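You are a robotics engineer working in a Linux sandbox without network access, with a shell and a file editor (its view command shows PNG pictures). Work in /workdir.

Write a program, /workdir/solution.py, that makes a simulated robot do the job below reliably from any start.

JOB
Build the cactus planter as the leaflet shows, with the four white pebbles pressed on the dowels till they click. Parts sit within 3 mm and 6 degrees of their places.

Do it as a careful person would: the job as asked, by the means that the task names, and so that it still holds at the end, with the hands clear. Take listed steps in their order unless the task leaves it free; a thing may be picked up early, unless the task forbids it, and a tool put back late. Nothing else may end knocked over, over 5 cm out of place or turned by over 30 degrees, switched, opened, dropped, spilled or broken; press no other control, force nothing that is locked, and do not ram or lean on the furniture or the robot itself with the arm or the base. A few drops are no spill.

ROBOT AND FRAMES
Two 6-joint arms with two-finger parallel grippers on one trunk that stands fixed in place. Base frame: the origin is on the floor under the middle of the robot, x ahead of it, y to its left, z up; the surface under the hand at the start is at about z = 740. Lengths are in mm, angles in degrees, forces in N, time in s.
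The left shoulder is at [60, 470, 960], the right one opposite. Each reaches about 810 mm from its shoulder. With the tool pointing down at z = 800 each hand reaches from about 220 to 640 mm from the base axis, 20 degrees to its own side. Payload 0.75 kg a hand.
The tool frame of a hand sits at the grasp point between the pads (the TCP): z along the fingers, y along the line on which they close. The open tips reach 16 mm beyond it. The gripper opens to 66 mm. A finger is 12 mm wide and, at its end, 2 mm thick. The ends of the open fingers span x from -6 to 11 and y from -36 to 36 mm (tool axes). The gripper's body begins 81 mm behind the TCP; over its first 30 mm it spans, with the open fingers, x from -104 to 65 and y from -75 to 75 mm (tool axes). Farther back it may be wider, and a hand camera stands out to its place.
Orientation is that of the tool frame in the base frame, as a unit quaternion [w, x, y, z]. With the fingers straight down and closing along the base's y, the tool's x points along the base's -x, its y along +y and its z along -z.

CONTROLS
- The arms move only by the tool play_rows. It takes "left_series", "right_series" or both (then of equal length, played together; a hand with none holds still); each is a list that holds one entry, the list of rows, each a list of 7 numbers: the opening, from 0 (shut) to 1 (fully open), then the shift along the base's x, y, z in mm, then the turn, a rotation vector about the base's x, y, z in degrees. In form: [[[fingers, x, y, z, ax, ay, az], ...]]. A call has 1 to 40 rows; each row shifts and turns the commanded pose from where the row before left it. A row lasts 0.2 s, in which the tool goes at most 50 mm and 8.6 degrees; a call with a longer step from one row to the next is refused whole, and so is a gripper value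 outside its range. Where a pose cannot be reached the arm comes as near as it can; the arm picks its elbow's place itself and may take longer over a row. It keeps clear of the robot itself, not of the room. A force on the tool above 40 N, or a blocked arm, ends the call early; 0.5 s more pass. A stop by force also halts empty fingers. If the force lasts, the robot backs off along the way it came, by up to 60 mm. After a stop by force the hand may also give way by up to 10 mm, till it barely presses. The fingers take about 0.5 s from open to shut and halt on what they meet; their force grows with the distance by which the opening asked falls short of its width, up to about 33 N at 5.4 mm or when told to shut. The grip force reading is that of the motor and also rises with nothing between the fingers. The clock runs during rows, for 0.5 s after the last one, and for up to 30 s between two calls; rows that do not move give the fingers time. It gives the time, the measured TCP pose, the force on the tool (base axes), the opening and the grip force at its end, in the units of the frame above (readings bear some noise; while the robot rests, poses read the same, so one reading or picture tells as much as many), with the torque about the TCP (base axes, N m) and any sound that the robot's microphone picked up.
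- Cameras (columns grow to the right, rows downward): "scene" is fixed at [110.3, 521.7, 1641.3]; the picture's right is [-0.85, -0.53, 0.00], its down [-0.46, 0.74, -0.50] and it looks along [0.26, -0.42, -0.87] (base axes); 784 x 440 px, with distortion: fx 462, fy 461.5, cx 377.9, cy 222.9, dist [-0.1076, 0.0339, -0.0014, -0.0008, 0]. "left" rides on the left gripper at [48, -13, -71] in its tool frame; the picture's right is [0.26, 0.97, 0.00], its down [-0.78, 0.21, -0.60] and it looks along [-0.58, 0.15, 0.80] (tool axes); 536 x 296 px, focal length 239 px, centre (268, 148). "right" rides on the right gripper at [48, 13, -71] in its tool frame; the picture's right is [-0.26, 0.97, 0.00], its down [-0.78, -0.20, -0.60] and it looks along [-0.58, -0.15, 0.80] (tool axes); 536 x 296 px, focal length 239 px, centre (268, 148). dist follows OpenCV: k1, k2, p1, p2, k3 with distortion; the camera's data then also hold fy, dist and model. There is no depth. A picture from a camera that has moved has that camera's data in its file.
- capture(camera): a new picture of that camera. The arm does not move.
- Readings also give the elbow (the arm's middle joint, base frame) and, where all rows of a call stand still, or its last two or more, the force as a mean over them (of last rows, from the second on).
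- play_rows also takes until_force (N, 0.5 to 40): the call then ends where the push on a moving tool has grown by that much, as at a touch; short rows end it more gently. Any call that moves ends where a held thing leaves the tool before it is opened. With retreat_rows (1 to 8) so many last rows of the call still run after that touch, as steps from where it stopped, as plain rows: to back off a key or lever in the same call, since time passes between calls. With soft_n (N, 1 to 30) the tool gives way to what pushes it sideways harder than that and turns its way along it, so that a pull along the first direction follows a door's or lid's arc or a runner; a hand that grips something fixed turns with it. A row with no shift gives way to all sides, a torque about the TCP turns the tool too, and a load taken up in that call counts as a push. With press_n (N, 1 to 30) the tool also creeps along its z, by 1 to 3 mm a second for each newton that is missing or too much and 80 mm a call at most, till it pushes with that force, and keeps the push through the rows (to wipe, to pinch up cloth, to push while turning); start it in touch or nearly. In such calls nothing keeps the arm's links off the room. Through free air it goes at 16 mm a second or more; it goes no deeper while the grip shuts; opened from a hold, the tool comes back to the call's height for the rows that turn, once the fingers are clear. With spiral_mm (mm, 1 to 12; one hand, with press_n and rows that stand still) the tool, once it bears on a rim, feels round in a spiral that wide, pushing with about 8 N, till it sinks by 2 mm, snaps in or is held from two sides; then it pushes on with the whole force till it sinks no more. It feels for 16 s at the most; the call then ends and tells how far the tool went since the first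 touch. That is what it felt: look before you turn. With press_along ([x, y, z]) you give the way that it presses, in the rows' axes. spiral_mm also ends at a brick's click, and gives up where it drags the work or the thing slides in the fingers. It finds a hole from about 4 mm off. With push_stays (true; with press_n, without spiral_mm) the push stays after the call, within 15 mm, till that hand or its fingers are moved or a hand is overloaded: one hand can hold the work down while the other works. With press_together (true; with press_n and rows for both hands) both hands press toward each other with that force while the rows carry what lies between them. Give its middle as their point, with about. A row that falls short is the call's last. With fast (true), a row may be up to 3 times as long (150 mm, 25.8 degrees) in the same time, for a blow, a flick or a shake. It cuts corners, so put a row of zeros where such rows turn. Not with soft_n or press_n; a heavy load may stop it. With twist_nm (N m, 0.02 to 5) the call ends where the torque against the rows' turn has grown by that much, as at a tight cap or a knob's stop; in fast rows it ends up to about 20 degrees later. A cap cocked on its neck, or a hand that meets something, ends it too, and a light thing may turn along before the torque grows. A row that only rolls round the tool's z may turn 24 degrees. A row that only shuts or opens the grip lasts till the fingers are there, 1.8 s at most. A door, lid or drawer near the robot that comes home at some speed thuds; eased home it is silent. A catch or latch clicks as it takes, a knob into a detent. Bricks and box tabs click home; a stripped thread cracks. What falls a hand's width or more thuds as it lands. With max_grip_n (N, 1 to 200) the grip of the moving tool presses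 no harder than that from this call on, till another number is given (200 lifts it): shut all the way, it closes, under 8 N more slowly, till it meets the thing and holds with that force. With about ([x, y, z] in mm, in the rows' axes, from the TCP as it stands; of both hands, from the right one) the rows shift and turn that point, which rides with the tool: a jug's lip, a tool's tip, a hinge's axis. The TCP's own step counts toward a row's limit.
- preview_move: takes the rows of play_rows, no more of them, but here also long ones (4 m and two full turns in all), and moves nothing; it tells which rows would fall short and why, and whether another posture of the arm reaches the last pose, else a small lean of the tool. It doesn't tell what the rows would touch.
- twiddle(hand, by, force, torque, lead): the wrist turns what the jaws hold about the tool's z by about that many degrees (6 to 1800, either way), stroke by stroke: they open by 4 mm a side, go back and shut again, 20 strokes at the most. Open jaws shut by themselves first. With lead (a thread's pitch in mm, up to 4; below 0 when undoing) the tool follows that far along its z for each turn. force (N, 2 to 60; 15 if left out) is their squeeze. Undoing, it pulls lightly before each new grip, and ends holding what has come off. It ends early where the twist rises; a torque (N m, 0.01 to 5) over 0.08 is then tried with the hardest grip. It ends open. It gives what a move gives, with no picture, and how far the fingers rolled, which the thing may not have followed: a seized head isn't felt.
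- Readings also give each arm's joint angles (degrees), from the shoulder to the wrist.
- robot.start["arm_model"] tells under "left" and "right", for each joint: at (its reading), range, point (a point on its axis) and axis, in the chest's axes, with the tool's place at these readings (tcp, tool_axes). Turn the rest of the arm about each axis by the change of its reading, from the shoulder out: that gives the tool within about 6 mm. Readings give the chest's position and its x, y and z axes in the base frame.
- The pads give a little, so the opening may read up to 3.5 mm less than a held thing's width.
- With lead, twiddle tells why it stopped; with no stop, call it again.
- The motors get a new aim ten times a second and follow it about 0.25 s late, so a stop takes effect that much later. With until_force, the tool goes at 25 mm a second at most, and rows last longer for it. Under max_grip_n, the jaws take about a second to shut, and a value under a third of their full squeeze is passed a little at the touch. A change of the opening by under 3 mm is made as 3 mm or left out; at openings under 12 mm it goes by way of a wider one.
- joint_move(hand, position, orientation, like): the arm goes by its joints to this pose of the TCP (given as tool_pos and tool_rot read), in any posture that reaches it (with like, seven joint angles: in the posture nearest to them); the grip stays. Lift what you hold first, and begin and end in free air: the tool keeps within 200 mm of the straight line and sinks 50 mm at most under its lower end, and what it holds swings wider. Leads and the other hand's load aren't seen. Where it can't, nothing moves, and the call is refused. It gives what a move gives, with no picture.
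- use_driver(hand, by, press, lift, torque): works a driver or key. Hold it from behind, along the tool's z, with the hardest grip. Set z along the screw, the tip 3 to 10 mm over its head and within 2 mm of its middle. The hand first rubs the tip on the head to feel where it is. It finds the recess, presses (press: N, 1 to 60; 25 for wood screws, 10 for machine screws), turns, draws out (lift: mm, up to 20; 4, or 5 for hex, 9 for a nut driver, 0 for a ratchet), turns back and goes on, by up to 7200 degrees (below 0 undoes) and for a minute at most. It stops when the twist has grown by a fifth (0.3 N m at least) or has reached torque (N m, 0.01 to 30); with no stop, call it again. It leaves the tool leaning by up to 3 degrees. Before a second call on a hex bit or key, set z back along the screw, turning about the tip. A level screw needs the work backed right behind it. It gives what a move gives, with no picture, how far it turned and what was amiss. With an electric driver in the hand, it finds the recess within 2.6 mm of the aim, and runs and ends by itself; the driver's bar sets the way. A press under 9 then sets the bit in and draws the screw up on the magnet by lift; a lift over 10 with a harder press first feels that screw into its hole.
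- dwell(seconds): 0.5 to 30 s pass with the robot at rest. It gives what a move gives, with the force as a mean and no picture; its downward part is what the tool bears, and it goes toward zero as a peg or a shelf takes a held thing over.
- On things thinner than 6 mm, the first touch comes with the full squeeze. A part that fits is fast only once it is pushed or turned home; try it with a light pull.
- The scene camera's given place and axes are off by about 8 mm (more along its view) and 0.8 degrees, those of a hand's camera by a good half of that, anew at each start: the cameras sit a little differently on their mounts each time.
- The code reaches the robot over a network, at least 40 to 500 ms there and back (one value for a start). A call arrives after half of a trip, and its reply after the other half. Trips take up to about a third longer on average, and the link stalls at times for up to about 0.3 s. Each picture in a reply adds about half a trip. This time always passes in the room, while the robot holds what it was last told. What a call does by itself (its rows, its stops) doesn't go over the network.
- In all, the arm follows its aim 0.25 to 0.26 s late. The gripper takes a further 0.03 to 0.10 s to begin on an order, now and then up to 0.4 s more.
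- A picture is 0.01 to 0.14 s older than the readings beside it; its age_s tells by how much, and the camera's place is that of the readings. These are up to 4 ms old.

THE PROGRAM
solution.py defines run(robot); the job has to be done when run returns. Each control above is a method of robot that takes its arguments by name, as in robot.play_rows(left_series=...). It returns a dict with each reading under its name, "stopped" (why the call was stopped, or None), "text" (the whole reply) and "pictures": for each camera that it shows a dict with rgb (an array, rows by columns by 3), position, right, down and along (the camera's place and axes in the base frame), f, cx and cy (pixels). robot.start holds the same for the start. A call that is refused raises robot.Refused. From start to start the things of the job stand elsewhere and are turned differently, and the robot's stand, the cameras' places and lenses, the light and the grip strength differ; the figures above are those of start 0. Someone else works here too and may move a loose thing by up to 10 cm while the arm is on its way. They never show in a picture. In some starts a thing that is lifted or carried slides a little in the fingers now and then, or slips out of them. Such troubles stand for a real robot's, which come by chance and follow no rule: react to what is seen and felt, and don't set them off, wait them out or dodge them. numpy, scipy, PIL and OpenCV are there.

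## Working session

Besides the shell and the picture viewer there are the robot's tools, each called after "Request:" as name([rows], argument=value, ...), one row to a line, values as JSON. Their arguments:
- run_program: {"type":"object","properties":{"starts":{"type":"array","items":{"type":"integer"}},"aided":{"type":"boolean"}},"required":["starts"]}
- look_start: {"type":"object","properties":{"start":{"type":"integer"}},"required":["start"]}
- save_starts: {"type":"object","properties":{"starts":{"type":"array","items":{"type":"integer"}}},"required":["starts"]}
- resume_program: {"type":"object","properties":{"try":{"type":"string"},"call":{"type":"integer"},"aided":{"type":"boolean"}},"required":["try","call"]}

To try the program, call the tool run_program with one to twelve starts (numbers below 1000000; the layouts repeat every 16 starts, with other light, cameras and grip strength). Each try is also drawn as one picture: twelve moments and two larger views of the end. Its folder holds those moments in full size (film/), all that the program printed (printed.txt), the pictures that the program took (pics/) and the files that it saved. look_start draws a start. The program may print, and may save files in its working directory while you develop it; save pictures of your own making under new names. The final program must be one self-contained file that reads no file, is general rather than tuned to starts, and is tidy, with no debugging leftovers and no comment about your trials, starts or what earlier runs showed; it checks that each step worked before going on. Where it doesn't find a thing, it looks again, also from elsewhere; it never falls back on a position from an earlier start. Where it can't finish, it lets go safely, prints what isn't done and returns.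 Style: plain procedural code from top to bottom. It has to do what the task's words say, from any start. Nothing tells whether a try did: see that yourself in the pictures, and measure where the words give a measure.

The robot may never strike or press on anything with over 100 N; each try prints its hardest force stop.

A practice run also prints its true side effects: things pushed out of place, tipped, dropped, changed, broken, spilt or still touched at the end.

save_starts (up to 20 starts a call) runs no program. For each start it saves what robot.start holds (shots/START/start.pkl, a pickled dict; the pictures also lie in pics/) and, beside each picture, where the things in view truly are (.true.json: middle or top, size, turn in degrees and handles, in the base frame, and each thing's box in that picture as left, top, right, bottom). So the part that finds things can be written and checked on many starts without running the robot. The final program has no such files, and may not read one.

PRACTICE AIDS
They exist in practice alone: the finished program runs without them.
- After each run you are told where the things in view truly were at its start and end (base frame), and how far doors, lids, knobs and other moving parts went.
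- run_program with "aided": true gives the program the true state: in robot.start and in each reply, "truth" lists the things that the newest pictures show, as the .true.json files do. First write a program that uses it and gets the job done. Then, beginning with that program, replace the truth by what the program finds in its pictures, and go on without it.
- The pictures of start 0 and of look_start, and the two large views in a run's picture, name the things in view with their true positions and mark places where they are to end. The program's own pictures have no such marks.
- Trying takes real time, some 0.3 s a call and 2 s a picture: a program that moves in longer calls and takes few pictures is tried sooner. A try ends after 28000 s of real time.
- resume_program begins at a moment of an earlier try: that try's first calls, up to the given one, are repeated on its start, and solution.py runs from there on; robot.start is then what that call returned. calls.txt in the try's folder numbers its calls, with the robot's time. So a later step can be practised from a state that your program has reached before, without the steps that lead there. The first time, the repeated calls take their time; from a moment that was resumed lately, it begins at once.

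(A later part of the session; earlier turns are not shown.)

```bash
cd /workdir && cat src/p5*.py
```

```text
# ---------------------------------------------------------------- finding things

CELL = 3.0
WHOLE_TABLE = (200, 740, -660, 660)
BOARDS = ("slat board", "cactus board")
CACTI = ("flat cactus", "round cactus", "tall cactus")
KIT = {"base": 1, "bed": 1, "long slat": 4, "short slat": 2, **dict.fromkeys(CACTI, 1), "pebble": 4}
# the colour map that shows a thing from above, its size there, and heights at which to look for it
TOPS = {"base": ("orange", 196, 106, [756]), "bed": ("gravel", 140, 50, [796]),
        "long slat": ("dark", 190, 22, [756]), "short slat": ("red", 100, 22, [756]),
        "pebble": ("pebble", 20, 20, [757]), "round cactus": ("lime", 24, 24, [760, 776]),
        "tall cactus": ("green", 19, 19, [755, 785]), "flat cactus": ("teal", 19, 19, [753, 780])}


def grid_of(region, z):
    xs, ys = np.meshgrid(np.arange(region[0], region[1], CELL), np.arange(region[2], region[3], CELL), indexing="ij")
    return np.dstack([xs, ys, np.full(xs.shape, z)]).astype(np.float32)


def covered(view, things):
    """A mask of the pixels that these things fill."""
    camera = camera_of(view)
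    mask = np.zeros(view.rgb.shape[:2], np.uint8)
    for thing in things:
        pose = pose_of(thing, view)
        for piece in SHAPES[thing.kind]:
            pixels = pixels_of(view, camera, apply(pose, piece.corners))
            if pixels.min() > -1e4:
                cv2.fillConvexPoly(mask, cv2.convexHull(pixels.round().astype(np.int32)), 1)
    return cv2.dilate(mask, np.ones((5, 5))) > 0


def from_above(views, images, grid):
    """The images' weighted sum at the points of a level grid, and the sum of the weights."""
    out = np.zeros(grid.shape[:2] + (2,), np.float32)
    for view, image in zip(views, images):
        camera = camera_of(view).astype(np.float32)
        pixels = pixels_of(view, camera, grid)
        squared = (grid[..., 0] - camera[0, 3]) ** 2 + (grid[..., 1] - camera[1, 3]) ** 2
        height = max(camera[2, 3] - grid[0, 0, 2], 1)
        weight = sample(view.clear, pixels) * (height**2 / (squared + height**2)) ** 3 * min(300 / height, 1.2) ** 2
        out[..., 0] += sample(image, pixels) * weight / 255
        out[..., 1] += weight
    return out


def box_contrast(above, size_x, size_y, yaw):
    """How much more of the colour lies in a turned box around each cell than just outside it."""
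    half = int(np.hypot(size_x, size_y) / 2 / CELL) + 5
    xs, ys = np.mgrid[-half:half + 1, -half:half + 1] * CELL
    along = abs(xs * np.cos(yaw) + ys * np.sin(yaw)) - size_x / 2
    across = abs(ys * np.cos(yaw) - xs * np.sin(yaw)) - size_y / 2
    means = []
    for zone in (np.maximum(along, across) < 0, (along < 0) & (abs(across - 6) < 4.5), (across < 0) & (abs(along - 6) < 4.5)):
        means.append(cv2.filter2D(above, -1, (zone / zone.sum()).astype(np.float32), borderType=cv2.BORDER_CONSTANT))
    inside, sides, ends = (mean[..., 0] / (mean[..., 1] + 0.02) for mean in means)
    return (inside - (sides + ends) / 2) * ramp(means[0][..., 1], 0.1, 0.5)


def candidates(world, views, kind, region, count):
    """The likeliest places of a thing of this kind: score, point and yaw."""
    colour, size_x, size_y, heights = TOPS[kind]
    parts = [thing for thing in world.things if thing.kind in KIT and thing.kind != "base"]
    images = [view.maps[colour] * ~covered(view, parts) if kind != "pebble" else view.maps[colour] for view in views]
    yaws = [0.0] if size_x < 30 else np.arange(0, 180, 5 if size_x > 3 * size_y else 7.5) * DEG
    trials, scores = [], []
    for z in heights:
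        grid = grid_of(region, z)
        above = from_above(views, images, grid)
        seen = ramp(above[..., 1], 0.02, 0.2)
        above = np.dstack([above[..., 0] / (above[..., 1] + 1e-3) * seen, seen])
        trials += [(z, yaw) for yaw in yaws]
        scores += [box_contrast(above, size_x, size_y, yaw) for yaw in yaws]
    score, which = np.max(scores, 0), np.argmax(scores, 0)
    score[height_at(world.clutter, grid) > TABLE] = 0
    found = []
    while len(found) < count and score.max() > 0.04:
        cell = np.unravel_index(score.argmax(), score.shape)
        z, yaw = trials[which[cell]]
        found.append((score[cell], np.array([*grid[cell][:2], z], float), yaw))
        near = apply(inverse(flat_pose(*found[-1][1], yaw)), grid)
        score[(abs(near[..., 0]) < size_x / 2 + 12) & (abs(near[..., 1]) < size_y / 2 + 9)] = 0
    return found


def height_at(heights, points):
    """Looks points up in a map of the whole table."""
    rows = np.clip(((points[..., 0] - WHOLE_TABLE[0]) / CELL + 0.5).astype(int), 0, heights.shape[0] - 1)
    columns = np.clip(((points[..., 1] - WHOLE_TABLE[2]) / CELL + 0.5).astype(int), 0, heights.shape[1] - 1)
    return heights[rows, columns]


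def ground_under(world, points):
    """The height of the table, board or base plate under each point."""
    points = np.atleast_2d(points)
    ground = np.full(len(points), TABLE)
    for thing in world.things:
        if thing.kind in BOARDS or thing.kind == "base":
            pose, corners = pose_of(thing), SHAPES[thing.kind][0].corners
            over = (abs(apply(inverse(pose), points)[:, :2]) < corners.max(0)[:2]).all(1)
            ground[over] = pose[2, 3] + corners[:, 2].max()
    return ground


def set_down(world, kind, pose):
    """The pose raised or lowered until the thing rests on the ground under its middle."""
    if kind in BOARDS or kind == "base":
        return shift(z=TABLE + (PLATE / 2 if kind == "base" else 4) - pose[2, 3]) @ pose
    return shift(z=ground_under(world, pose[:3, 3])[0] - apply(pose, CORNERS[kind])[:, 2].min()) @ pose


def ways_to_lie(kind, yaw):
    """Groups of turns in which such a thing comes to rest, the usual first, each with its doubt."""
    level, loose = doubts(6, 0.3, 0.2, 20), doubts(6, 4, 12, 20)
    around = np.arange(0, 360, 45) * DEG
    if kind.endswith("slat"):
        return [[(turn(2, yaw), doubts(6, 5, 8, 6))],
                [(turn(2, yaw) @ turn(0, roll * DEG), doubts(6, 5, 12, 6)) for roll in (-35, 35, 90)]]
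    if kind == "pebble":
        level = doubts(6, 0.3, 0.2, 0.1)
        return [[(np.eye(4), level), (turn(0, np.pi), level)]
                + [(turn(2, angle) @ turn(0, np.pi / 2), doubts(6, 0.7, 4, 25)) for angle in around]]
    if kind in CACTI:
        tilts = (75, 115) if kind == "round cactus" else (90,)
        return [[(turn(2, angle), level) for angle in around[:4]],
                [(turn(2, angle) @ turn(0, tilt * DEG), loose) for angle in around for tilt in tilts]]
    return [[(turn(2, yaw), level)]]


def nearest_views(views, point, count):
    """The views that show the point largest and from above."""
    def merit(view):
        camera = camera_of(view)
        ring = point + circle(8) * 15
        return sample(view.clear, pixels_of(view, camera, ring)[None]).mean() / length(camera[:3, 3] - point)
    ranked = sorted(views, key=merit, reverse=True)
    return [view for view in ranked[:count] if merit(view) > 0]


def recognise(world, views, kind, point, yaw):
    """Tries the ways in which the thing may lie at the point: the best one's support, pose and doubt."""
    views = nearest_views(views, point, 6)
    saved = snapshot(world)
    best = (-np.inf, 0.0, None, None)
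    scale = max([view.focus / length(camera_of(view)[:3, 3] - point) for view in views], default=1)
    for group in ways_to_lie(kind, yaw):
        for rotation, doubt in group:
            thing = add_thing(world, kind, set_down(world, kind, shift(*point) @ rotation), doubt)
            adjust(world, views, [thing], [7 * scale, 4.5 * scale, 3, 2], learn=False)
            seen, share = support(world, views, thing)
            merit = seen * (share - 0.4)
            if seen > 40 and merit > best[0]:
                best = (merit, share, thing.pose, doubt)
            restore(world, saved)
        if best[1] > 0.8:
            break
    return best[1:]


def overlaps(world, kind, pose):
    """Whether a thing there would lie within one that is known."""
    points = apply(pose, np.r_[np.zeros((1, 3)), SHAPES[kind][0].corners * 0.3])
    for thing in world.things:
        planes = SHAPES[thing.kind][0].planes
        depth = (apply(inverse(pose_of(thing)), points) @ planes[:, :3].T + planes[:, 3]).max(1)
        if (depth < -1).mean() > 0.4:
            return True
    return False


def discover(world, views, kind, count, region=WHOLE_TABLE):
    """Adds up to count things of this kind that the views show and that are not yet known."""
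    added = []
    for score, point, yaw in candidates(world, views, kind, region, count + 4):
        if len(added) == count:
            break
        share, pose, doubt = recognise(world, views, kind, point, yaw)
        if share > 0.5 and not overlaps(world, kind, pose):
            added.append(add_thing(world, kind, pose, doubt))
            added[-1].share, added[-1].score = share, score
    return added


def map_clutter(world, views):
    """The heights of whatever is on the table but not of the kit, as far as no view shows bare table through it."""
    images = [np.where(covered(view, world.things), 255, view.maps["bare"]).astype(np.uint8) for view in views]
    filled = grid_of(WHOLE_TABLE, 0)[..., 0] > 340
    heights = np.full(filled.shape, TABLE, np.float32)
    for z in np.arange(TABLE + 10, TABLE + 200, 25):
        above = from_above(views, images, grid_of(WHOLE_TABLE, z))
        filled &= above[..., 0] <= 0.3 * above[..., 1]
        filled = cv2.morphologyEx(filled.astype(np.uint8), cv2.MORPH_OPEN, np.ones((11, 11))) > 0
        heights[filled] = z + 20
    world.clutter = cv2.dilate(heights, np.ones((5, 5)))


def blue_patches(views):
    """The middles of the two largest blue patches, the left one first, with yaws of at most 45 degrees."""
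    grid = grid_of(WHOLE_TABLE, TABLE + 8)
    above = from_above(views, [view.maps["blue"] for view in views], grid)
    blue = above[..., 0] / (above[..., 1] + 0.02)
    filled = cv2.morphologyEx(blue, cv2.MORPH_CLOSE, np.ones((15, 15))) > 0.5
    labels = cv2.connectedComponents(cv2.morphologyEx(filled.astype(np.uint8), cv2.MORPH_OPEN, np.ones((21, 21))))[1]
    found = []
    for _ in BOARDS:
        mean = cv2.blur(blue, (75, 75), borderType=cv2.BORDER_CONSTANT) * (labels > 0)
        cell = np.unravel_index(mean.argmax(), mean.shape)
        if mean[cell] < 0.25:
            raise Trouble("the two boards are not to be seen")
        patch = (labels == labels[cell]) & (length(grid - grid[cell]) < 195)
        middle, _, angle = cv2.minAreaRect(np.ascontiguousarray(grid[patch][:, :2]))
        found.append((np.array([*middle, TABLE]), ((angle + 45) % 90 - 45) * DEG))
        blue[patch] = labels[patch] = 0
    return sorted(found, key=lambda patch: -patch[0][1])


def calibrate(world, views):
    """Finds both arms' true geometry from the boards and the base, which are large enough to find without it."""
    for view in views:
        mask_fingers(view, 5)
    for arm in world.arms.values():
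        arm.table_colour = table_colour([view for view in views if view.arm is arm])
    for view in views:
        paint(view)
    orange = candidates(world, views, "base", WHOLE_TABLE, 1)
    if not orange:
        raise Trouble("the base is not to be seen")
    places = blue_patches(views) + [orange[0][1:]]
    blank, trials = snapshot(world), []
    for quarters in ((1, 1, 0), (0, 1, 0), (1, 0, 0), (0, 0, 0)):
        restore(world, blank)
        for kind, (point, yaw), quarter in zip((*BOARDS, "base"), places, quarters):
            pose = set_down(world, kind, flat_pose(*point, yaw - quarter * np.pi / 2))
            add_thing(world, kind, pose, doubts(20, 0.05, 0.02, 10))
        adjust(world, views, world.things, [50, 40, 30, 24, 18, 14, 10, 7, 5, 3], learn=False)
        trials.append((min(support(world, views, thing)[1] for thing in world.things), snapshot(world)))
        if trials[-1][0] > 0.7:
            break
    restore(world, max(trials, key=lambda trial: trial[0])[1])
    for view in views:
        mask_fingers(view)
    board = world.things[1]
    ways, shares = (board.pose, board.pose @ turn(2, np.pi)), []
    for board.pose in ways:
        shares.append(support(world, views, board)[1])
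    board.pose = ways[np.argmax(shares)]
    adjust(world, views, world.things, [3, 2])
    world.trials = np.round([t[0] for t in trials], 2)
```

```bash
cd /workdir && cat src/p6*.py src/p7*.py
```

```text
# ---------------------------------------------------------------- room for the hand

def box_points(xs, ys, zs):
    """Points on the front and the sides of a box in the tool frame."""
    front = [[x, y, zs[0]] for x in np.linspace(*xs) for y in np.linspace(*ys)]
    return np.array(front + [[x, y, z] for x, y, _ in front for z in zs[1:] if x in xs[:2] or y in ys[:2]])


BODY_POINTS = np.vstack([box_points((-104, 65, 9), (-75, 75, 8), (-81, -111)),
                         box_points((30, 70, 3), (-36, 36, 4), (-66,)),
                         box_points((-55, 55, 3), (-55, 55, 3), (-150, -200, -240))])
FINGER_POINTS = np.vstack([piece.points[::2] for piece in FINGERS[1]] + [FINGERS[1][0].corners])


def finger_points(opening):
    one = FINGER_POINTS + [0, opening / 2, 0]
    return np.vstack([one, one * [1, -1, 1]])


def height_map(world, without=()):
    """The height of the table and of all that lies on it."""
    grid = grid_of(WHOLE_TABLE, TABLE).astype(float)
    heights = np.broadcast_to(world.clutter, grid.shape[:2]).astype(np.float32)
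    for thing in world.things:
        if any(thing is other for other in without):
            continue
        pose = pose_of(thing)
        near = length(grid[..., :2] - pose[:2, 3]) < length(CORNERS[thing.kind]).max() + CELL
        eye = pose[:3, 3] + 1e5 * UP
        for piece in SHAPES[thing.kind]:
            tops = eye[2] + hit_distances(piece, pose, eye, grid[near] - eye, 0.01) * (TABLE - eye[2])
            heights[near] = np.maximum(heights[near], tops)
    return heights


def widened(heights, cells):
    return cv2.dilate(heights, cv2.getStructuringElement(cv2.MORPH_ELLIPSE, (2 * cells + 1,) * 2))


def headroom(heights, tools, points):
    """For each tool pose, the least height of these tool points over the map."""
    places = points @ np.swapaxes(tools[:, :3, :3], 1, 2) + tools[:, None, :3, 3]
    return (places[..., 2] - height_at(heights, places)).min(1)


def crowding(maps, tools, width):
    """A cost for how close the hand comes to the surroundings while it holds or frees a thing this wide."""
    around, everything = maps
    fingers = np.vstack([finger_points(width), finger_points(min(width + 2 * SPARE, FULL_OPENING))])
    body = headroom(widened(everything, 3), tools, BODY_POINTS)
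    cost = np.where(body > 3, 2 * ramp(body, 18, 3), np.inf)
    for cells, penalty in ((3, 0.7), (2, 1.5), (1, 4), (0, np.inf)):
        cost[headroom(widened(around, cells), tools, fingers) < 1] += penalty
    return cost


def strain(arm, tools):
    """A cost for how near to its limits the arm comes at these tool poses."""
    joints = joints_for(arm.true, tools)
    margins = np.minimum(joints - JOINT_LOW, JOINT_HIGH - joints)
    cost = ramp(margins, np.array([30, 7, 48, 110, 25, 30]) * DEG, 0) ** 2 @ [1.5, 1.5, 4, 1.5, 1.5, 1.5]
    crammed = length(tools[..., :2, 3] - 100 * tools[..., :2, 2] - arm.true.shoulder[:2, 3])
    return np.where((margins.min(-1) > 0) & (crammed > 160), cost + 3 * ramp(crammed, 240, 160), np.inf)


# ---------------------------------------------------------------- grasps

SPARE = 8.0
TILTS = np.arange(-56, 57, 7) * DEG
MOST_ROLL = 12 * DEG


def pinches(thing):
    """Where the thing may be pinched: point and closing line in its own frame, width, depth of the tips, cost."""
    kind, up = thing.kind, pose_of(thing)[2, :3]
    if kind.endswith("slat"):
        spots = (0, -22, 22, -44, 44) if kind == "long slat" else (0, -15, 15)
        return [((x, 0, 0), (0, 1, 0), 22, 3.5 + 8 * max(abs(up[1]) - 0.1, 0), abs(x) / 18) for x in spots]
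    if kind == "bed":
        return [((x, 0, BED[2] / 2 - 4), (0, 1, 0), BED[1], 6.5, abs(x) / 10) for x in (0, -15, 15)]
    if kind == "base":
        return [((x, y, 30), way, 8, 15, 0) for x, y in DOWELS for way in circle(24)[:12]]
    ways = circle(24)[:12] if abs(up[2]) > 0.93 else [np.cross(up, UP) / length(up[:2])]
    slant = 5 if kind == "flat cactus" else 0.7 if kind in CACTI else 0
    return [((0, 0, 0), way, np.ptp(SHAPES[kind][0].corners @ way), 10 if kind in CACTI else 7.5,
             slant * abs(way[0]) ** 1.5) for way in ways]


def grasps(world, thing, maps):
    """Poses of the tool that pinches the thing; holds are the same in the frame of the thing once it is gripped."""
    pose = pose_of(thing)
    ground = widened(maps[0], 1)
    parts = []
    for point, way, width, depth, cost in pinches(thing):
        centre, closing = apply(pose, point), pose[:3, :3] @ way
        across = shift(*centre) @ turn(2, np.arctan2(closing[1], closing[0]) - np.pi / 2)
        roll = np.arcsin(closing[2])
        rolled = across @ turn(0, np.clip(roll, -MOST_ROLL, MOST_ROLL) * (abs(roll) > 9 * DEG))
        gripped = rolled @ turn(0, -roll) @ inverse(across) @ pose
        tools = np.concatenate([rolled @ turn(2, flip) @ turn(1, TILTS) for flip in (0, np.pi)])
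        tools = tools @ TOOL_DOWN @ shift(-PAD_X, 0, -2)
        fingers = finger_points(min(width + 2 * SPARE, FULL_OPENING))
        tips = (fingers @ tools[:, 2, :3].T).min(0) + tools[:, 2, 3]
        rise = np.maximum(np.maximum(centre[2] - depth - tips, 2.5 - headroom(ground, tools, fingers)), 0)
        tools[:, 2, 3] += rise
        shallow = ramp(centre[2] - tips - rise, min(depth, 7), 0.3 * depth)
        tilts = np.tile(TILTS, 2) + 25 * DEG * (thing.kind in CACTI)
        costs = np.where(shallow < 1, cost + 3 * shallow + (tilts / (30 * DEG)) ** 2, np.inf)
        parts.append((tools, inverse(gripped) @ tools, np.tile(point, (len(tools), 1)), np.full(len(tools), width), costs))
    tools, holds, points, widths, costs = map(np.concatenate, zip(*parts))
    return SimpleNamespace(tools=tools, holds=holds, points=points, widths=widths,
                           costs=costs + crowding(maps, tools, widths.max()))


def best_ending(arm, around, holds, costs, width, goals, goal_costs):
    """The least cost of bringing a thing, held in one of these ways, to a goal; with that hold's and goal's number."""
    ends = goals[None] @ holds[:, None]
    totals = (costs[:, None] + goal_costs + strain(arm, ends)).ravel()
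    best = (np.inf, 0, 0)
    for some in np.array_split(np.argsort(totals), len(totals) // 150 + 1):
        if totals[some[0]] >= best[0]:
            break
        full = totals[some] + crowding((around, around), ends.reshape(-1, 4, 4)[some], width)
        best = min(best, (full.min(), *divmod(some[full.argmin()], len(goals))))
    return best


def best_way(world, thing, goals, goal_costs):
    """The cheapest way to take the thing and bring it to one of the goal poses; its cost may be infinite."""
    maps = height_map(world, [thing]), height_map(world)
    options = grasps(world, thing, maps)
    way = SimpleNamespace(thing=thing, cost=np.inf)
    for arm in world.arms.values():
        detour = length(joints_for(arm.true, options.tools) - arm.joints)
        costs = options.costs + strain(arm, options.tools) + 0.1 * detour
        usable = np.flatnonzero(np.isfinite(costs))
        if len(usable):
            cost, i, j = best_ending(arm, maps[0], options.holds[usable], costs[usable], options.widths.max(), goals, goal_costs)
            if cost < way.cost:
                i = usable[i]
                way = SimpleNamespace(thing=thing, cost=cost, arm=arm, tool=options.tools[i], hold=options.holds[i],
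                                      point=options.points[i], width=options.widths[i], goal=goals[j])
    return way


# ---------------------------------------------------------------- where the parts belong

def seat(stage, kind, x, y, z, yaw=0.0):
    return SimpleNamespace(stage=stage, kind=kind, pose=flat_pose(x, y, z + PLATE / 2, yaw), thing=None)


def leaflet():
    """The seats of all parts in the frame of the base."""
    x, y = DOWELS[0]
    seats = [seat(0, "long slat", 0, side * y, 0.5 * SLAT) for side in (-1, 1)]
    seats += [seat(1, "short slat", side * x, 0, 1.5 * SLAT, np.pi / 2) for side in (-1, 1)]
    seats += [seat(2, "long slat", 0, side * y, 2.5 * SLAT) for side in (-1, 1)]
    seats += [seat(3, "pebble", *dowel, 3 * SLAT + PEBBLE / 2) for dowel in DOWELS]
    seats += [seat(4, "bed", 0, 0, BED[2] / 2)]
    for place, kind in enumerate(("round cactus", "tall cactus", "flat cactus")):
        seats.append(seat(5, kind, (place - 1) * HOLE_PITCH, 0, BED[2] - SHAPES[kind][0].corners[:, 2].min()))
    return seats


def likenesses(kind):
    """The turns after which a thing looks the same, or nearly so at a cost."""
    if kind.endswith("slat"):
        return np.array([turn(2, yaw) @ turn(0, roll) for yaw in (0, np.pi) for roll in (0, np.pi)]), np.zeros(4)
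    if kind in ("bed", "base", "flat cactus"):
        return turn(2, [0, np.pi]), np.zeros(2)
    yaws = np.arange(24) * 15 * DEG
    return turn(2, yaws), (kind != "pebble") * 6.0 * (abs(np.sin(yaws)) > 0.01)


def goals_at(kind, poses):
    turns, costs = likenesses(kind)
    return np.concatenate([pose @ turns for pose in poses]), np.tile(costs, len(poses))


# ---------------------------------------------------------------- where to build and where to put things aside

def outline_points(kind, margin):
    """Level points all over a thing's footprint and this far around it."""
    half = abs(CORNERS[kind]).max(0)[:2] + margin
    xs, ys = (np.linspace(-size, size, int(size / 5) + 2) for size in half)
    return np.array([[x, y, 0] for x in xs for y in ys])


def tilt_needed(arm, points, ways=None):
    """A cost for how far the tool must tilt, along these level ways or else outward, to reach the points."""
    out = points[..., :2] - arm.true.shoulder[:2, 3]
    ways = out / length(out)[..., None] if ways is None else ways[..., :2]
    ways = ways * np.sign((ways * out).sum(-1))[..., None]
    cost = np.full(out.shape[:-1], 12.0)
    for tilt in np.arange(48, -1, -6):
        spare = 590 - tilt**2 / 100 - length(out - WRIST_TO_TCP * np.sin(tilt * DEG) * ways)
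        cost = np.where(spare > 0, np.minimum(cost, (tilt / 28) ** 2 + ramp(spare, 40, 0)), cost)
    return cost


def site_costs(world, sites):
    """For each pose of the base, how hard it is to bring all loose parts there."""
    total = np.zeros(len(sites))
    for thing in loose_parts(world):
        seats = [seat for seat in world.seats if seat.kind == thing.kind]
        poses = np.array([sites @ seat.pose for seat in seats])
        ways = None if thing.kind == "pebble" else poses[..., :3, 0]
        costs = []
        for arm in world.arms.values():
            place = tilt_needed(arm, poses[..., :3, 3], ways)
            pick = tilt_needed(arm, thing.pose[:3, 3], thing.pose[:3, 0] if thing.kind.endswith("slat") else None)
            costs.append(place + 3 * (pick > 5))
        total += np.min(costs, 0).mean(0)
    return total


def loose_parts(world):
    return [thing for thing in world.things if thing.holder is None and thing.kind in KIT and thing.kind != "base"]


def swept(start, ends, points, margin):
    """Which points the base comes within margin of on its straight way to each end: ends by points."""
    spin = np.arctan2(ends[:, 1, 0], ends[:, 0, 0]) - yaw_of(start)
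    spin = (spin + np.pi) % (2 * np.pi) - np.pi
    out = np.zeros((len(ends), len(points)), bool)
    for share in np.linspace(0.1, 1, 10):
        yaws = (yaw_of(start) + share * spin)[:, None]
        away = points[None, :, :2] - (start[:2, 3] + share * (ends[:, :2, 3] - start[:2, 3]))[:, None]
        along = abs(away[..., 0] * np.cos(yaws) + away[..., 1] * np.sin(yaws)) - 98
        across = abs(away[..., 1] * np.cos(yaws) - away[..., 0] * np.sin(yaws)) - 53
        out |= np.hypot(np.maximum(along, 0), np.maximum(across, 0)) < margin * min(1, 0.2 + 1.6 * share)
    return out


def in_the_way(world, thing, sites):
    pose = pose_of(thing)
    points = apply(pose, SHAPES[thing.kind][0].points[::4 if thing.kind in BOARDS else 8])
    points = points[length(points[:, :2] - world.base.pose[:2, 3]) < 400]
    return swept(world.base.pose, sites, points, 8 if thing.kind in BOARDS else 18).any(1)


def ranked_sites(world):
    """Poses to which the base might be dragged, the best first, with their costs."""
    start = world.base.pose
    sites = np.array([start] + [flat_pose(x, y, start[2, 3], yaw_of(start) + spin * DEG) for x in range(350, 540, 15)
                                for y in range(-150, 151, 15) for spin in range(-60, 61, 15)])
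    moved, turned = length(sites[:, :2, 3] - start[:2, 3]), length(sites[:, :2, 0] - start[:2, 0])
    costs = site_costs(world, sites) + 1.5 * (moved > 0) + moved / 150 + 2 * turned
    corners = CORNERS["base"] @ np.swapaxes(sites[:, :3, :3], 1, 2) + sites[:, None, :3, 3]
    costs[1:][((corners[1:, :, 0] < FRONT_EDGE) | (height_at(world.clutter, corners[1:]) > TABLE)).any(1)] = np.inf
    for thing in world.things:
        if thing is not world.base and thing.holder is None:
            rows = np.flatnonzero(costs[1:] < costs[0]) + 1
            toll = np.inf if thing.kind in (*BOARDS, "bed") else 5 if thing.kind in CACTI else 2
            costs[rows[in_the_way(world, thing, sites[rows])]] += toll
    order = np.argsort(costs)
    order = order[costs[order] <= costs[0]]
    return sites[order], costs[order]


FRONT_EDGE = 300.0


# ---------------------------------------------------------------- getting about and looking

SURVEY = DEG * np.array([
    [-10, 10, 102, 26, 97, -10], [13, 3, 94, 10, 104, 0], [15, 26, 83, -1, 100, 46], [-22, 20, 84, 44, 71, 105],
    [-12, 8, 87, 36, 66, 134], [30, 35, 43, 31, 109, 47], [44, 33, 54, 35, 84, 59], [43, 45, 54, 33, 48, 38],
    [67, 20, 64, 1, 96, 48], [66, 28, 82, -39, 78, -116], [34, 34, 72, -34, 60, -140], [55, 35, 58, -28, 63, -111],
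    [37, 49, 30, -10, 82, -149], [-8, 22, 75, -8, 86, -111]])


def raised(pose, height):
    return shift(z=height) @ pose


def hand_points(arm):
    """Points on the hand and on what it holds, in the tool frame."""
    points = [BODY_POINTS, finger_points(arm.opening), finger_points(arm.order)]
    if arm.held:
        points += [apply(arm.held.pose, piece.points[::3]) for piece in SHAPES[arm.held.kind]]
    return np.vstack(points)


def route(world, arm, joints):
    """Joint waypoints to there that keep the hand and its load over everything: up, across and down."""
    heights, points = widened(height_map(world, [arm.held]), 4), hand_points(arm)
    start, end = tool_at(arm.true, np.array([arm.joints, joints]))
    rises = np.maximum(14 - headroom(heights, np.array([start, end]), points), 0)
    for extra in range(0, 200, 15):
        level = min(start[2, 3] + rises[0], end[2, 3] + rises[1]) + extra
        up, down = (raised(tool, max(rise, level - tool[2, 3])) for tool, rise in zip((start, end), rises))
        first, last = line(arm, start, up), line(arm, end, down)
        across = tool_at(arm.true, densely([first[-1], last[-1]], 50))
        if (headroom(heights, across, points) > 12).all():
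            break
    return [*first, *last[::-1], joints]


def travel(world, arm, joints):
    for other in world.arms.values():
        if other is not arm and length(other.joints - PARKED) > 10 * DEG:
            glide(world, other, route(world, other, PARKED))
    reply = glide(world, arm, route(world, arm, joints), pace=28.0 if arm.held else 36.0)
    if reply["stopped"]:
        raise Trouble(f"the {arm.hand} arm was stopped on its way")


def travel_to(world, arm, tool):
    travel(world, arm, np.clip(joints_for(arm.true, tool), JOINT_LOW, JOINT_HIGH))


def snap(world, arm):
    view = new_view(arm, world.robot.capture(camera=arm.hand)["pictures"][arm.hand])
    arm.joints = view.joints
    return view


def look(world, arm):
    view = snap(world, arm)
    mask_fingers(view)
    paint(view)
    return view


def first_survey(world):
    for arm in world.arms.values():
        anchor(world, arm, arm.joints - np.array([0, 5, 0, 0, 0, 0]) * DEG)
        glide(world, arm, [PARKED])
    views = []
    for arm in world.arms.values():
        for joints in SURVEY:
            glide(world, arm, [joints])
            views.append(snap(world, arm))
        glide(world, arm, [PARKED])
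    calibrate(world, views)
    world.base, world.seats = world.things[2], leaflet()
    for kind, count in KIT.items():
        if kind == "pebble":
            map_clutter(world, views)
        discover(world, views, kind, count - (kind == "base"))
    adjust(world, views, world.things[3:], [3, 2])
    return views


def refit(world, views, doubted, slack):
    """Fits things that may have shifted by slack mm; returns for each the share of its outline that was found."""
    for thing, doubt in doubted:
        loosen(world, thing, doubt)
    things = [thing for thing, _ in doubted]
    scale = max(view.focus / length(camera_of(view)[:3, 3] - pose_of(things[0])[:3, 3]) for view in views)
    reaches = [reach for reach in slack * scale * 0.6 ** np.arange(5) if reach > 4]
    before = [thing.pose for thing in things] #dev
    adjust(world, views, things, reaches + [3.9, 3, 2])
    for b, t in zip(before, things): say("  fit", world.robot and world.robot.n, t.kind, list(support(world, views, t)), step_of(inverse(b) @ t.pose) / ([DEG] * 3 + [1] * 3)) if t is things[0] or t is world.base else 0 #dev
    return [support(world, views, thing)[1] for thing in things]


def vantage(world, arm, tool, point, column):
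    """A tool pose, turned like the given one, whose camera shows the point in this column, above the fingers."""
    ray = (tool @ arm.true.mount)[:3, :3] @ [column, -0.3, 1]
    eye = apply(tool, arm.true.mount[:3, 3])
    tools = np.array([shift(*(point - ray * distance - eye)) @ tool for distance in range(130, 260, 20)])
    room = headroom(widened(height_map(world, [arm.held]), 4), tools, hand_points(arm))
    best = np.argmin(20 * ramp(room, 16, -50) + np.minimum(strain(arm, tools), 8) + 0.5 * np.arange(len(tools)))
    return raised(tools[best], max(16 - room[best], 0))
```

```bash
cd /workdir && cat src/p8*.py; echo ------; cat tail_dev.py; echo ------; cat tail_exp.py; echo -----; cat build.sh devlog.py dev.py closeups.py
```

```text
# ---------------------------------------------------------------- taking and putting

GRIP_DOUBT = np.r_[np.array([0.5, 0.7, 0.7]) * DEG, 0.6, 0.5, 0.5]
SLIP_DOUBT = np.r_[np.array([0.5, 6, 0.5]) * DEG, 3, 0.4, 3]
BASE_DOUBT = doubts(3, 0.2, 0.05, 1.5)
SEATED_DOUBT = doubts(0.5, 0.2, 0.1, 0.3)
ENTRY = [50.0, 37.0, 24.0, 11.0, 39.0, STEM]  # how far the parts of each stage slide to their seats
PECKS = [(0, 0), (0, 0), (1.8, 0), (-1.8, 0), (0, 1.6), (0, -1.6), (3.2, 0), (-3.2, 0)]


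def tie(world, thing, holder, doubt):
    """Gives the thing a new holder and leaves it where it is."""
    pose = pose_of(thing)
    thing.holder = holder
    thing.pose = inverse(holder_frame(thing)) @ pose
    loosen(world, thing, doubt)


def level_out(world, thing):
    """Sets a thing exactly level on its ground if that is how it lies; returns the doubt that suits it."""
    pose, kind = thing.pose, thing.kind
    level = flat_pose(*pose[:3, 3], yaw_of(pose)) @ turn(0, np.pi * (pose[2, 2] < 0))
    corners = apply(level, CORNERS[kind])
    highest = ground_under(world, corners[corners[:, 2] < corners[:, 2].min() + 1]).max()
    if abs(pose[2, 2]) < np.cos(12 * DEG) or kind != "base" and ground_under(world, pose[:3, 3] + 3 * circle(8)).min() < highest:
        return doubts(4, 1, 3, 4)
    thing.pose = set_down(world, kind, level)
    return doubts(4, 0.2, 0.1, 4)


def align(world, arm, tool, point, slack):
    """Brings a point of the tool frame down to its place in fine steps, and within slack of it sideways."""
    for _ in range(10):
        lack = miss(arm, tool, point)
        say("  align", lack[:3] / DEG, lack[3:]) #dev
        if lack[5] > -1.5 and length(lack[3:5]) + 50 * abs(lack[2]) < slack:
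            break
        inch(world, arm, raised(tool, max(-lack[5] - 6, 0)), point)
        slack += 0.06


def lower(world, arm, tool, point, stride):
    """Lowers the tool to its pose by strides; returns how far above it the hand has met something."""
    lag, gap = 0, -miss(arm, tool, point)[5]
    while gap > 1 and lag < 7:
        step = min(max(gap, 2.5), stride)
        inch(world, arm, raised(tool, gap - step), point, int(step / 3) + 1)
        before, gap = gap, -miss(arm, tool, point)[5]
        lag = max(lag + step - 1.5 * max(before - gap, 0), 0)
        say("  lower", miss(arm, tool, point)[:3] / DEG, miss(arm, tool, point)[3:], "lag", lag) #dev
    return gap


def take(world, thing, goals):
    """Looks at the thing and grips it in the way that suits one of the goal poses best."""
    way = best_way(world, thing, *goals)
    for _ in range(3):
        if not np.isfinite(way.cost):
            raise Trouble(f"the {thing.kind} is out of reach")
        arm, planned = way.arm, way.tool
        arm.order = min(way.width + 2 * SPARE, FULL_OPENING)
        travel_to(world, arm, vantage(world, arm, way.tool, apply(thing.pose, way.point), 0))
        say("take", thing.kind, arm.hand, "cost", way.cost) #dev
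        views = [look(world, arm)]
        refit(world, views, [(thing, level_out(world, thing))], 6)
        way = best_way(world, thing, *goals)
        if np.isfinite(way.cost) and way.arm is arm and length(step_of(inverse(planned) @ way.tool)[:3]) < 20 * DEG:
            break
    top = apply(thing.pose, CORNERS[thing.kind])[:, 2].max()
    slide(world, arm, raised(way.tool, top - way.tool[2, 3] + TIP_Z + 10), 15)
    before = apply(thing.pose, way.point)
    refit(world, [look(world, arm)], [(thing, level_out(world, thing) * [1, 1, 0.4, 0.3, 0.3, 1])], 2)
    tool = shift(*(apply(thing.pose, way.point) - before)) @ way.tool
    slide(world, arm, raised(tool, 6), 7)
    align(world, arm, tool, [PAD_X, 0, 8], 2.5)
    set_opening(world, arm, 0)
    say(" grip", arm.opening, "of", way.width, "tilt", np.arcsin(-tool[2, 0]) / DEG, "joints", arm.joints / DEG) #dev
    if not -5 < arm.opening - way.width < 3:
        raise Trouble(f"the {thing.kind} was not gripped")
    view = look(world, arm)
    arm.held = thing
    tie(world, thing, arm, GRIP_DOUBT)
    point = apply(thing.pose, way.point)
    gripped = inverse(way.hold)
    pitch = step_of(thing.pose @ way.hold)[1]
    thing.pose = shift(point[0], 0, point[2]) @ turn(1, pitch) @ shift(*-apply(gripped, way.point)) @ gripped
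    refit(world, [view], [(thing, GRIP_DOUBT)], 2)
    return way


def check_hold(world, arm, view):
    """Follows the held thing if the picture shows that it has slid in the fingers."""
    thing, saved, before = arm.held, snapshot(world), pose_of(arm.held, view)
    edges = outline(world, view, [thing])
    share = refit(world, [view], [(thing, SLIP_DOUBT)], 5)[0]
    moves = pixels_of(view, camera_of(view), apply(pose_of(thing, view), edges.local)) - edges.pixels
    slid = np.sqrt(np.mean(((moves * edges.normals).sum(1) / edges.scale) ** 2))
    say("  slid", slid) #dev
    if slid < 0.6:
        restore(world, saved)
    return share


def let_go(world, arm, width):
    arm.held = None
    set_opening(world, arm, width + 2 * SPARE)
    slide(world, arm, raised(tool_of(arm), 45), 10)


def assembly(world):
    """The base and all parts on it, each with its doubt."""
    return [(world.base, BASE_DOUBT)] + [(seat.thing, SEATED_DOUBT) for seat in world.seats if seat.thing]


def sight_seat(world, arm, seat, tool):
    """Looks at the seat from two sides with the hand turned as it will be there."""
    reach = abs(CORNERS[seat.kind][:, 0]).max() - 20
    ends = apply(world.base.pose @ seat.pose, [[side * max(reach, 0), 0, ENTRY[seat.stage] - 20] for side in (-1, 1)])
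    pairs = [[vantage(world, arm, tool, end, column) for end, column in zip(ends, columns)]
             for columns in ((-0.5, 0.5), (0.5, -0.5), (0.5, 0.5), (-0.5, -0.5))]
    costs = [np.minimum(strain(arm, np.array(pair)), 20).sum() + 2 * (i > 1) for i, pair in enumerate(pairs)]
    views = []
    for pose in pairs[np.argmin(costs)]:
        travel_to(world, arm, pose)
        views.append(look(world, arm))
    check_hold(world, arm, views[-1])
    return refit(world, views, assembly(world), 5)


def fit_in(world, seat, way):
    arm, thing, base = way.arm, way.thing, world.base
    entry = ENTRY[seat.stage]
    turns = likenesses(thing.kind)[0]
    target = seat.pose @ turns[length((base.pose @ seat.pose @ turns - way.goal).reshape(-1, 16)).argmin()]
    point = apply(inverse(target) @ seat.pose, [0, 0, CORNERS[thing.kind][:, 2].min()])

    def tool(height, peck=(0, 0)):
        pose = raised(base.pose @ target, height) @ inverse(thing.pose)
        ahead = np.cross(pose[:3, 1], UP)
        return shift(*(peck[0] * ahead + peck[1] * np.cross(UP, ahead))) @ pose

    slide(world, arm, raised(tool_of(arm), 35), 8)
    check_hold(world, arm, look(world, arm))
    sight_seat(world, arm, seat, tool(entry))
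    travel_to(world, arm, tool(entry + 28))
    for peck in PECKS:
        slide(world, arm, tool(entry + 12, peck), 6)
        check_hold(world, arm, look(world, arm))
        align(world, arm, tool(entry + 5, peck), apply(thing.pose, point), 0.6)
        gap = lower(world, arm, tool(entry - 7, peck), apply(thing.pose, point), 9)
        say(" entry gap", gap, peck, arm.joints / DEG) #dev
        if gap < 3.5:
            break
        slide(world, arm, raised(tool_of(arm), 24), 8)
    gap = lower(world, arm, tool(-1), apply(thing.pose, point), 12)
    say(" seat gap", gap) #dev
    let_go(world, arm, way.width)
    thing.holder, thing.pose, seat.thing = base, target, thing
    refit(world, [look(world, arm)], assembly(world)[::-1], 3)


def fill(world, seats):
    options = []
    for thing in loose_parts(world):
        own = [seat for seat in seats if seat.kind == thing.kind]
        if own:
            goals = goals_at(thing.kind, [world.base.pose @ seat.pose for seat in own])
            options.append((best_way(world, thing, *goals).cost, thing, goals, own))
    cost, thing, goals, own = min(options, key=lambda option: option[0])
    way = take(world, thing, goals)
    fit_in(world, min(own, key=lambda seat: length((world.base.pose @ seat.pose - way.goal)[:3, 3])), way)
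------


def keep(world):
    import pickle
    robot, world.robot = world.robot, None
    pickle.dump(world, open(f'state_{robot.n}.pkl', 'wb')); world.robot = robot
    say('=== state', robot.n)


def run(robot):
    import sys, pickle, os, time; sys.path.insert(0, '/workdir'); import devlog
    np.set_printoptions(precision=2, suppress=True, linewidth=200)
    robot = devlog.Log(robot)
    if robot.start['time'] > 5:
        text = open(os.environ.get('RESUME', '/workdir/v/resume.txt')).read(); open('resume.txt', 'w').write(text); path, n = text.split()
        world = pickle.load(open(f'/workdir/runs/{path}/state_{n}.pkl', 'rb')); world.robot = robot; robot.n = int(n)
    else:
        world = new_world(robot); first_survey(world)
    for _ in range(6):
        keep(world)
        empty = [seat for seat in world.seats if seat.thing is None]
        fill(world, [seat for seat in empty if seat.stage == empty[0].stage])
    keep(world)
    print('cpu', time.process_time())
------


def truth(reply, thing):
    c = pose_of(thing)[:3, 3]
    t = min(reply['truth'], key=lambda t: length(np.array(t['centre']) - c)); b = [t for t in reply['truth'] if t['name'] == 'planter base']
    return t['centre'], t['yaw'], t['tilt'], [(t['centre'][:2], t['yaw']) for t in b]


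def press(world, arm, force, rows=2, **options):
    r = note(world, world.robot.play_rows(**{arm.hand + '_series': [[[arm.order / 66] + [0] * 6] * rows]}, press_n=force, press_along=[0, 0, -1], **options))
    say('PRESS', force, r['time'], r['stopped'], r.get(f'the {arm.hand} tool went since the first touch'), r[arm.hand + '_ft_force'], r.get(arm.hand + '_mean force'), [(k, v) for k, v in r.items() if 'sound' in k or 'heard' in k or 'click' in str(v) and k != 'text'])
    anchor(world, arm, arm.joints)
    return r


def fit_in(world, seat, way):
    arm, thing, base = way.arm, way.thing, world.base
    entry = ENTRY[seat.stage]
    turns = likenesses(thing.kind)[0]
    target = seat.pose @ turns[length((base.pose @ seat.pose @ turns - way.goal).reshape(-1, 16)).argmin()]
    point = apply(inverse(target) @ seat.pose, [0, 0, CORNERS[thing.kind][:, 2].min()])

    def tool(height):
        return raised(base.pose @ target, height) @ inverse(thing.pose)

    slide(world, arm, raised(tool_of(arm), 35), 8)
    check_hold(world, arm, look(world, arm))
    for attempt in range(3):
        sight_seat(world, arm, seat, tool(entry))
        travel_to(world, arm, tool(entry + 28))
        slide(world, arm, tool(entry + 12), 6)
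        check_hold(world, arm, look(world, arm))
        align(world, arm, tool(entry + 5), apply(thing.pose, point), 0.6)
        say('aligned', miss(arm, tool(entry), apply(thing.pose, point))[3:], truth(world.robot.dwell(seconds=0.5), thing), arm.joints / DEG)
        gap = lower(world, arm, tool(entry - 7), apply(thing.pose, point), 6)
        say(" entry gap", gap, truth(world.robot.dwell(seconds=0.5), thing))
        if gap > 3.5 or thing.kind == 'pebble':
            r = press(world, arm, 25 if thing.kind == 'pebble' else 6, spiral_mm=4)
            say('  miss', miss(arm, tool(0), apply(thing.pose, point))[3:], truth(r, thing))
        gap = lower(world, arm, tool(-1), apply(thing.pose, point), 12)
        say(" seat gap", gap, truth(world.robot.dwell(seconds=0.5), thing))
        look(world, arm)
        if gap < 4: break
        slide(world, arm, tool(entry + 15), 8)
    let_go(world, arm, way.width)
    thing.holder, thing.pose, seat.thing = base, target, thing
    refit(world, [look(world, arm)], assembly(world)[::-1], 3)
    say(" end", truth(world.robot.dwell(seconds=0.5), thing))


def keep(world):
    import pickle
    robot, world.robot = world.robot, None
    pickle.dump(world, open(f'state_{robot.n}.pkl', 'wb')); world.robot = robot
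    say('=== state', robot.n)


def run(robot):
    import sys, pickle, os, time; sys.path.insert(0, '/workdir'); import devlog
    np.set_printoptions(precision=2, suppress=True, linewidth=200)
    robot = devlog.Log(robot)
    if robot.start['time'] > 5:
        text = open(os.environ.get('RESUME', '/workdir/v/resume.txt')).read(); open('resume.txt', 'w').write(text); path, n = text.split()
        world = pickle.load(open(f'/workdir/runs/{path}/state_{n}.pkl', 'rb')); world.robot = robot; robot.n = int(n)
        for t in loose_parts(world):
            if t.kind == 'pebble': t.pose = flat_pose(*t.pose[:3, 3], 0)
    else:
        world = new_world(robot); first_survey(world); keep(world)
        truths = [t for t in robot.start['truth'] if 'pebble' in t['name'] or 'bed' in t['name']]
        for t in sorted(truths, key=lambda t: t['centre'][1]):
            c = np.array(t['centre']); arm = world.arms['right' if c[1] < 60 else 'left']; arm.order = 66
            out = c[:2] - arm.true.shoulder[:2, 3]; yaw = np.arctan2(out[1], out[0])
            for spin in (-90, 0, 90):
                tools = np.array([vantage(world, arm, turn(2, yaw + spin * DEG) @ turn(1, a * DEG) @ turn(0, b * DEG) @ TOOL_DOWN, c, 0) for a in (-30, -15, 0, 15, 30) for b in (-25, 0, 25)])
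                cost = strain(arm, tools) + np.array([(a / 30) ** 2 + (b / 25) ** 2 for a in (-30, -15, 0, 15, 30) for b in (-25, 0, 25)])
                if np.isfinite(cost.min()): travel_to(world, arm, tools[cost.argmin()]); snap(world, arm)
        return
    for _ in range(8):
        keep(world)
        empty = [seat for seat in world.seats if seat.thing is None]
        fill(world, [seat for seat in empty if seat.stage == empty[0].stage])
    keep(world)
    print('cpu', time.process_time())
-----
#!/bin/bash
# build.sh -> planter.py ; build.sh final -> solution.py without #dev lines ; build.sh TAIL.py -> solution.py = planter.py + tail
cd /workdir
cat src/p[0-9]*.py > planter.py
if [ "$1" = final ]; then grep -v '#dev$' planter.py > solution.py
elif [ -n "$1" ]; then cat planter.py "$1" > solution.py; fi
import pickle, time
class Log:
    """dev wrapper: records every call and reply"""
    def __init__(s, robot):
        s.robot=robot; s.start=robot.start; s.Refused=robot.Refused
        s.f=open('log.pkl','wb'); s.n=0; s.t0=time.time(); s.put('start',{},robot.start)
    def put(s,name,kw,r):
        r=dict(r); r['pictures']={c:dict(p) for c,p in r.get('pictures',{}).items()}
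        pickle.dump((name,kw,r,time.time()-s.t0),s.f); s.f.flush()
    def __getattr__(s,name):
        def call(**kw):
            s.n+=1
            r=getattr(s.robot,name)(**kw); s.put(name,kw,r); return r
        return call
def load(path):
    out=[]
    with open(path,'rb') as f:
        while True:
            try: out.append(pickle.load(f))
            except EOFError: return out
import os
os.environ['OPENBLAS_NUM_THREADS']='1'
from planter import *
import devlog, plot, pickle, glob, time, json
np.set_printoptions(precision=2,suppress=True,linewidth=200)
KIND={'planter base':'base','gravel bed':'bed','pebble finial':'pebble','round pebble cactus':'round cactus','tall pebble cactus':'tall cactus','flat pebble cactus':'flat cactus'}
def truth_of(L):
    D={}
    for n,kw,r,t in L:
        for t in r.get('truth',[]):
            if 'yaw' in t and KIND.get(t['name'],t['name']) in SHAPES: D.setdefault((t['name'],tuple(t['centre'])),t)
    return list(D.values())
def true_pose(t):
    k=KIND.get(t['name'],t['name']); C=CORNERS[k]
    z=t['foot_top_z'][0]-C[:,2].min()+2.6*(k=='base') if t['tilt']<1 else t['centre'][2]
    return k,flat_pose(*t['centre'][:2],z,t['yaw']*DEG)
def load(path):
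    L=devlog.load(path+'/log.pkl'); world=new_world(SimpleNamespace(start=L[0][2])); views=[]
    for n,kw,r,t in L[1:]:
        if 'left_tool_pos' in r: note(world,r)
        for h,p in r['pictures'].items():
            if h in HANDS: views.append(new_view(world.arms[h],p))
    return world,views,truth_of(L)
def draw(world,view,things=None,z=2,reach=2,crop=None,gamma=1):
    things=things or world.things
    im=cv2.resize((255*(view.rgb[...,::-1]/255.)**gamma).astype(np.uint8),None,fx=z,fy=z,interpolation=cv2.INTER_CUBIC)
    e=find_edges(world,view,things,reach)
    for p,n,o,t in zip(e.pixels,e.normals,e.off,e.trust):
        a=((p+.5)*z-.5)*16; b=((p+n*o+.5)*z-.5)*16
        cv2.circle(im,tuple(a.astype(int)),int(10+2*z),(0,255,0) if t>0 and abs(o)<1 else (0,0,255) if t==0 else (255,0,255),-1,cv2.LINE_AA,4)
        if t>0: cv2.line(im,tuple(a.astype(int)),tuple(b.astype(int)),(255,0,255),1,cv2.LINE_AA,4)
    if crop is not None:
        c=(pixels_of(view,camera_of(view),crop[0])*z).astype(int); w=crop[1]; im=cv2.copyMakeBorder(im,w,w,w,w,0); c=np.clip(c,0,[536*z,296*z]); im=im[c[1]:c[1]+2*w,c[0]:c[0]+2*w]
    return im
def save(ims,n,name='a',f=1):
    g=plot.grid(ims,n); cv2.imwrite(f'/workdir/v/{name}.png',g if f==1 else cv2.resize(g,None,fx=f,fy=f,interpolation=cv2.INTER_AREA))
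def jac(build,q):
    L=arm_links(build,q); o=tool_at(build,q)[:3,3]
    return np.array([twists(l,o)[:,ax]*(1 if ax==1 else build.side) for l,ax in zip(L,(2,1,1,0,1,0))]).T
def fits(run):
    D=pickle.load(open(f'/workdir/runs/{run}/fits.pkl','rb')); return lambda n: pickle.loads(D[n])
def show(step): return step/([DEG]*3+[1]*3)
from dev import *
def closeups(run):
    """world after survey, and list of (truth, [views])"""
    w=pickle.load(open(glob.glob(f'runs/{run}/state_*.pkl')[0],'rb')); L=devlog.load(f'runs/{run}/log.pkl'); out={}
    for n,kw,r,t in L[62:]:
        if 'left_tool_pos' in r: note(w,r)
        for h,p in r['pictures'].items():
            v=new_view(w.arms[h],p); mask_fingers(v); paint(v); cam=camera_of(v)
            ts=[t for t in r['truth'] if 'pebble' in t['name'] or 'bed' in t['name']]
            t=min(ts,key=lambda t:length(pixels_of(v,cam,np.array(t['centre']))-[268,76]))
            out.setdefault((t['name'],tuple(t['centre'])),(t,[]))[1].append(v)
    return w,list(out.values())
def crop(v,c,half=34,z=4,gamma=1):
    p=pixels_of(v,camera_of(v),np.array(c,float))
    im=cv2.getRectSubPix(v.rgb[...,::-1].copy(),(2*half,2*half),tuple(p.astype(float)))
    return cv2.resize((255*(im/255.)**gamma).astype(np.uint8),None,fx=z,fy=z,interpolation=cv2.INTER_CUBIC)
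if __name__=='__main__':
    ims=[]
    for s in (58,59,54,48):
        w,C=closeups(f'020_start{s}')
        for t,vs in C:
            if t['name']=='pebble finial' and (t['tilt']>3 or len(ims)%6<3):
                print(s,t)
                for v in (vs+vs+vs)[:3]: ims.append(crop(v,t['centre'],32,4))
    save(ims[:30],6)
```

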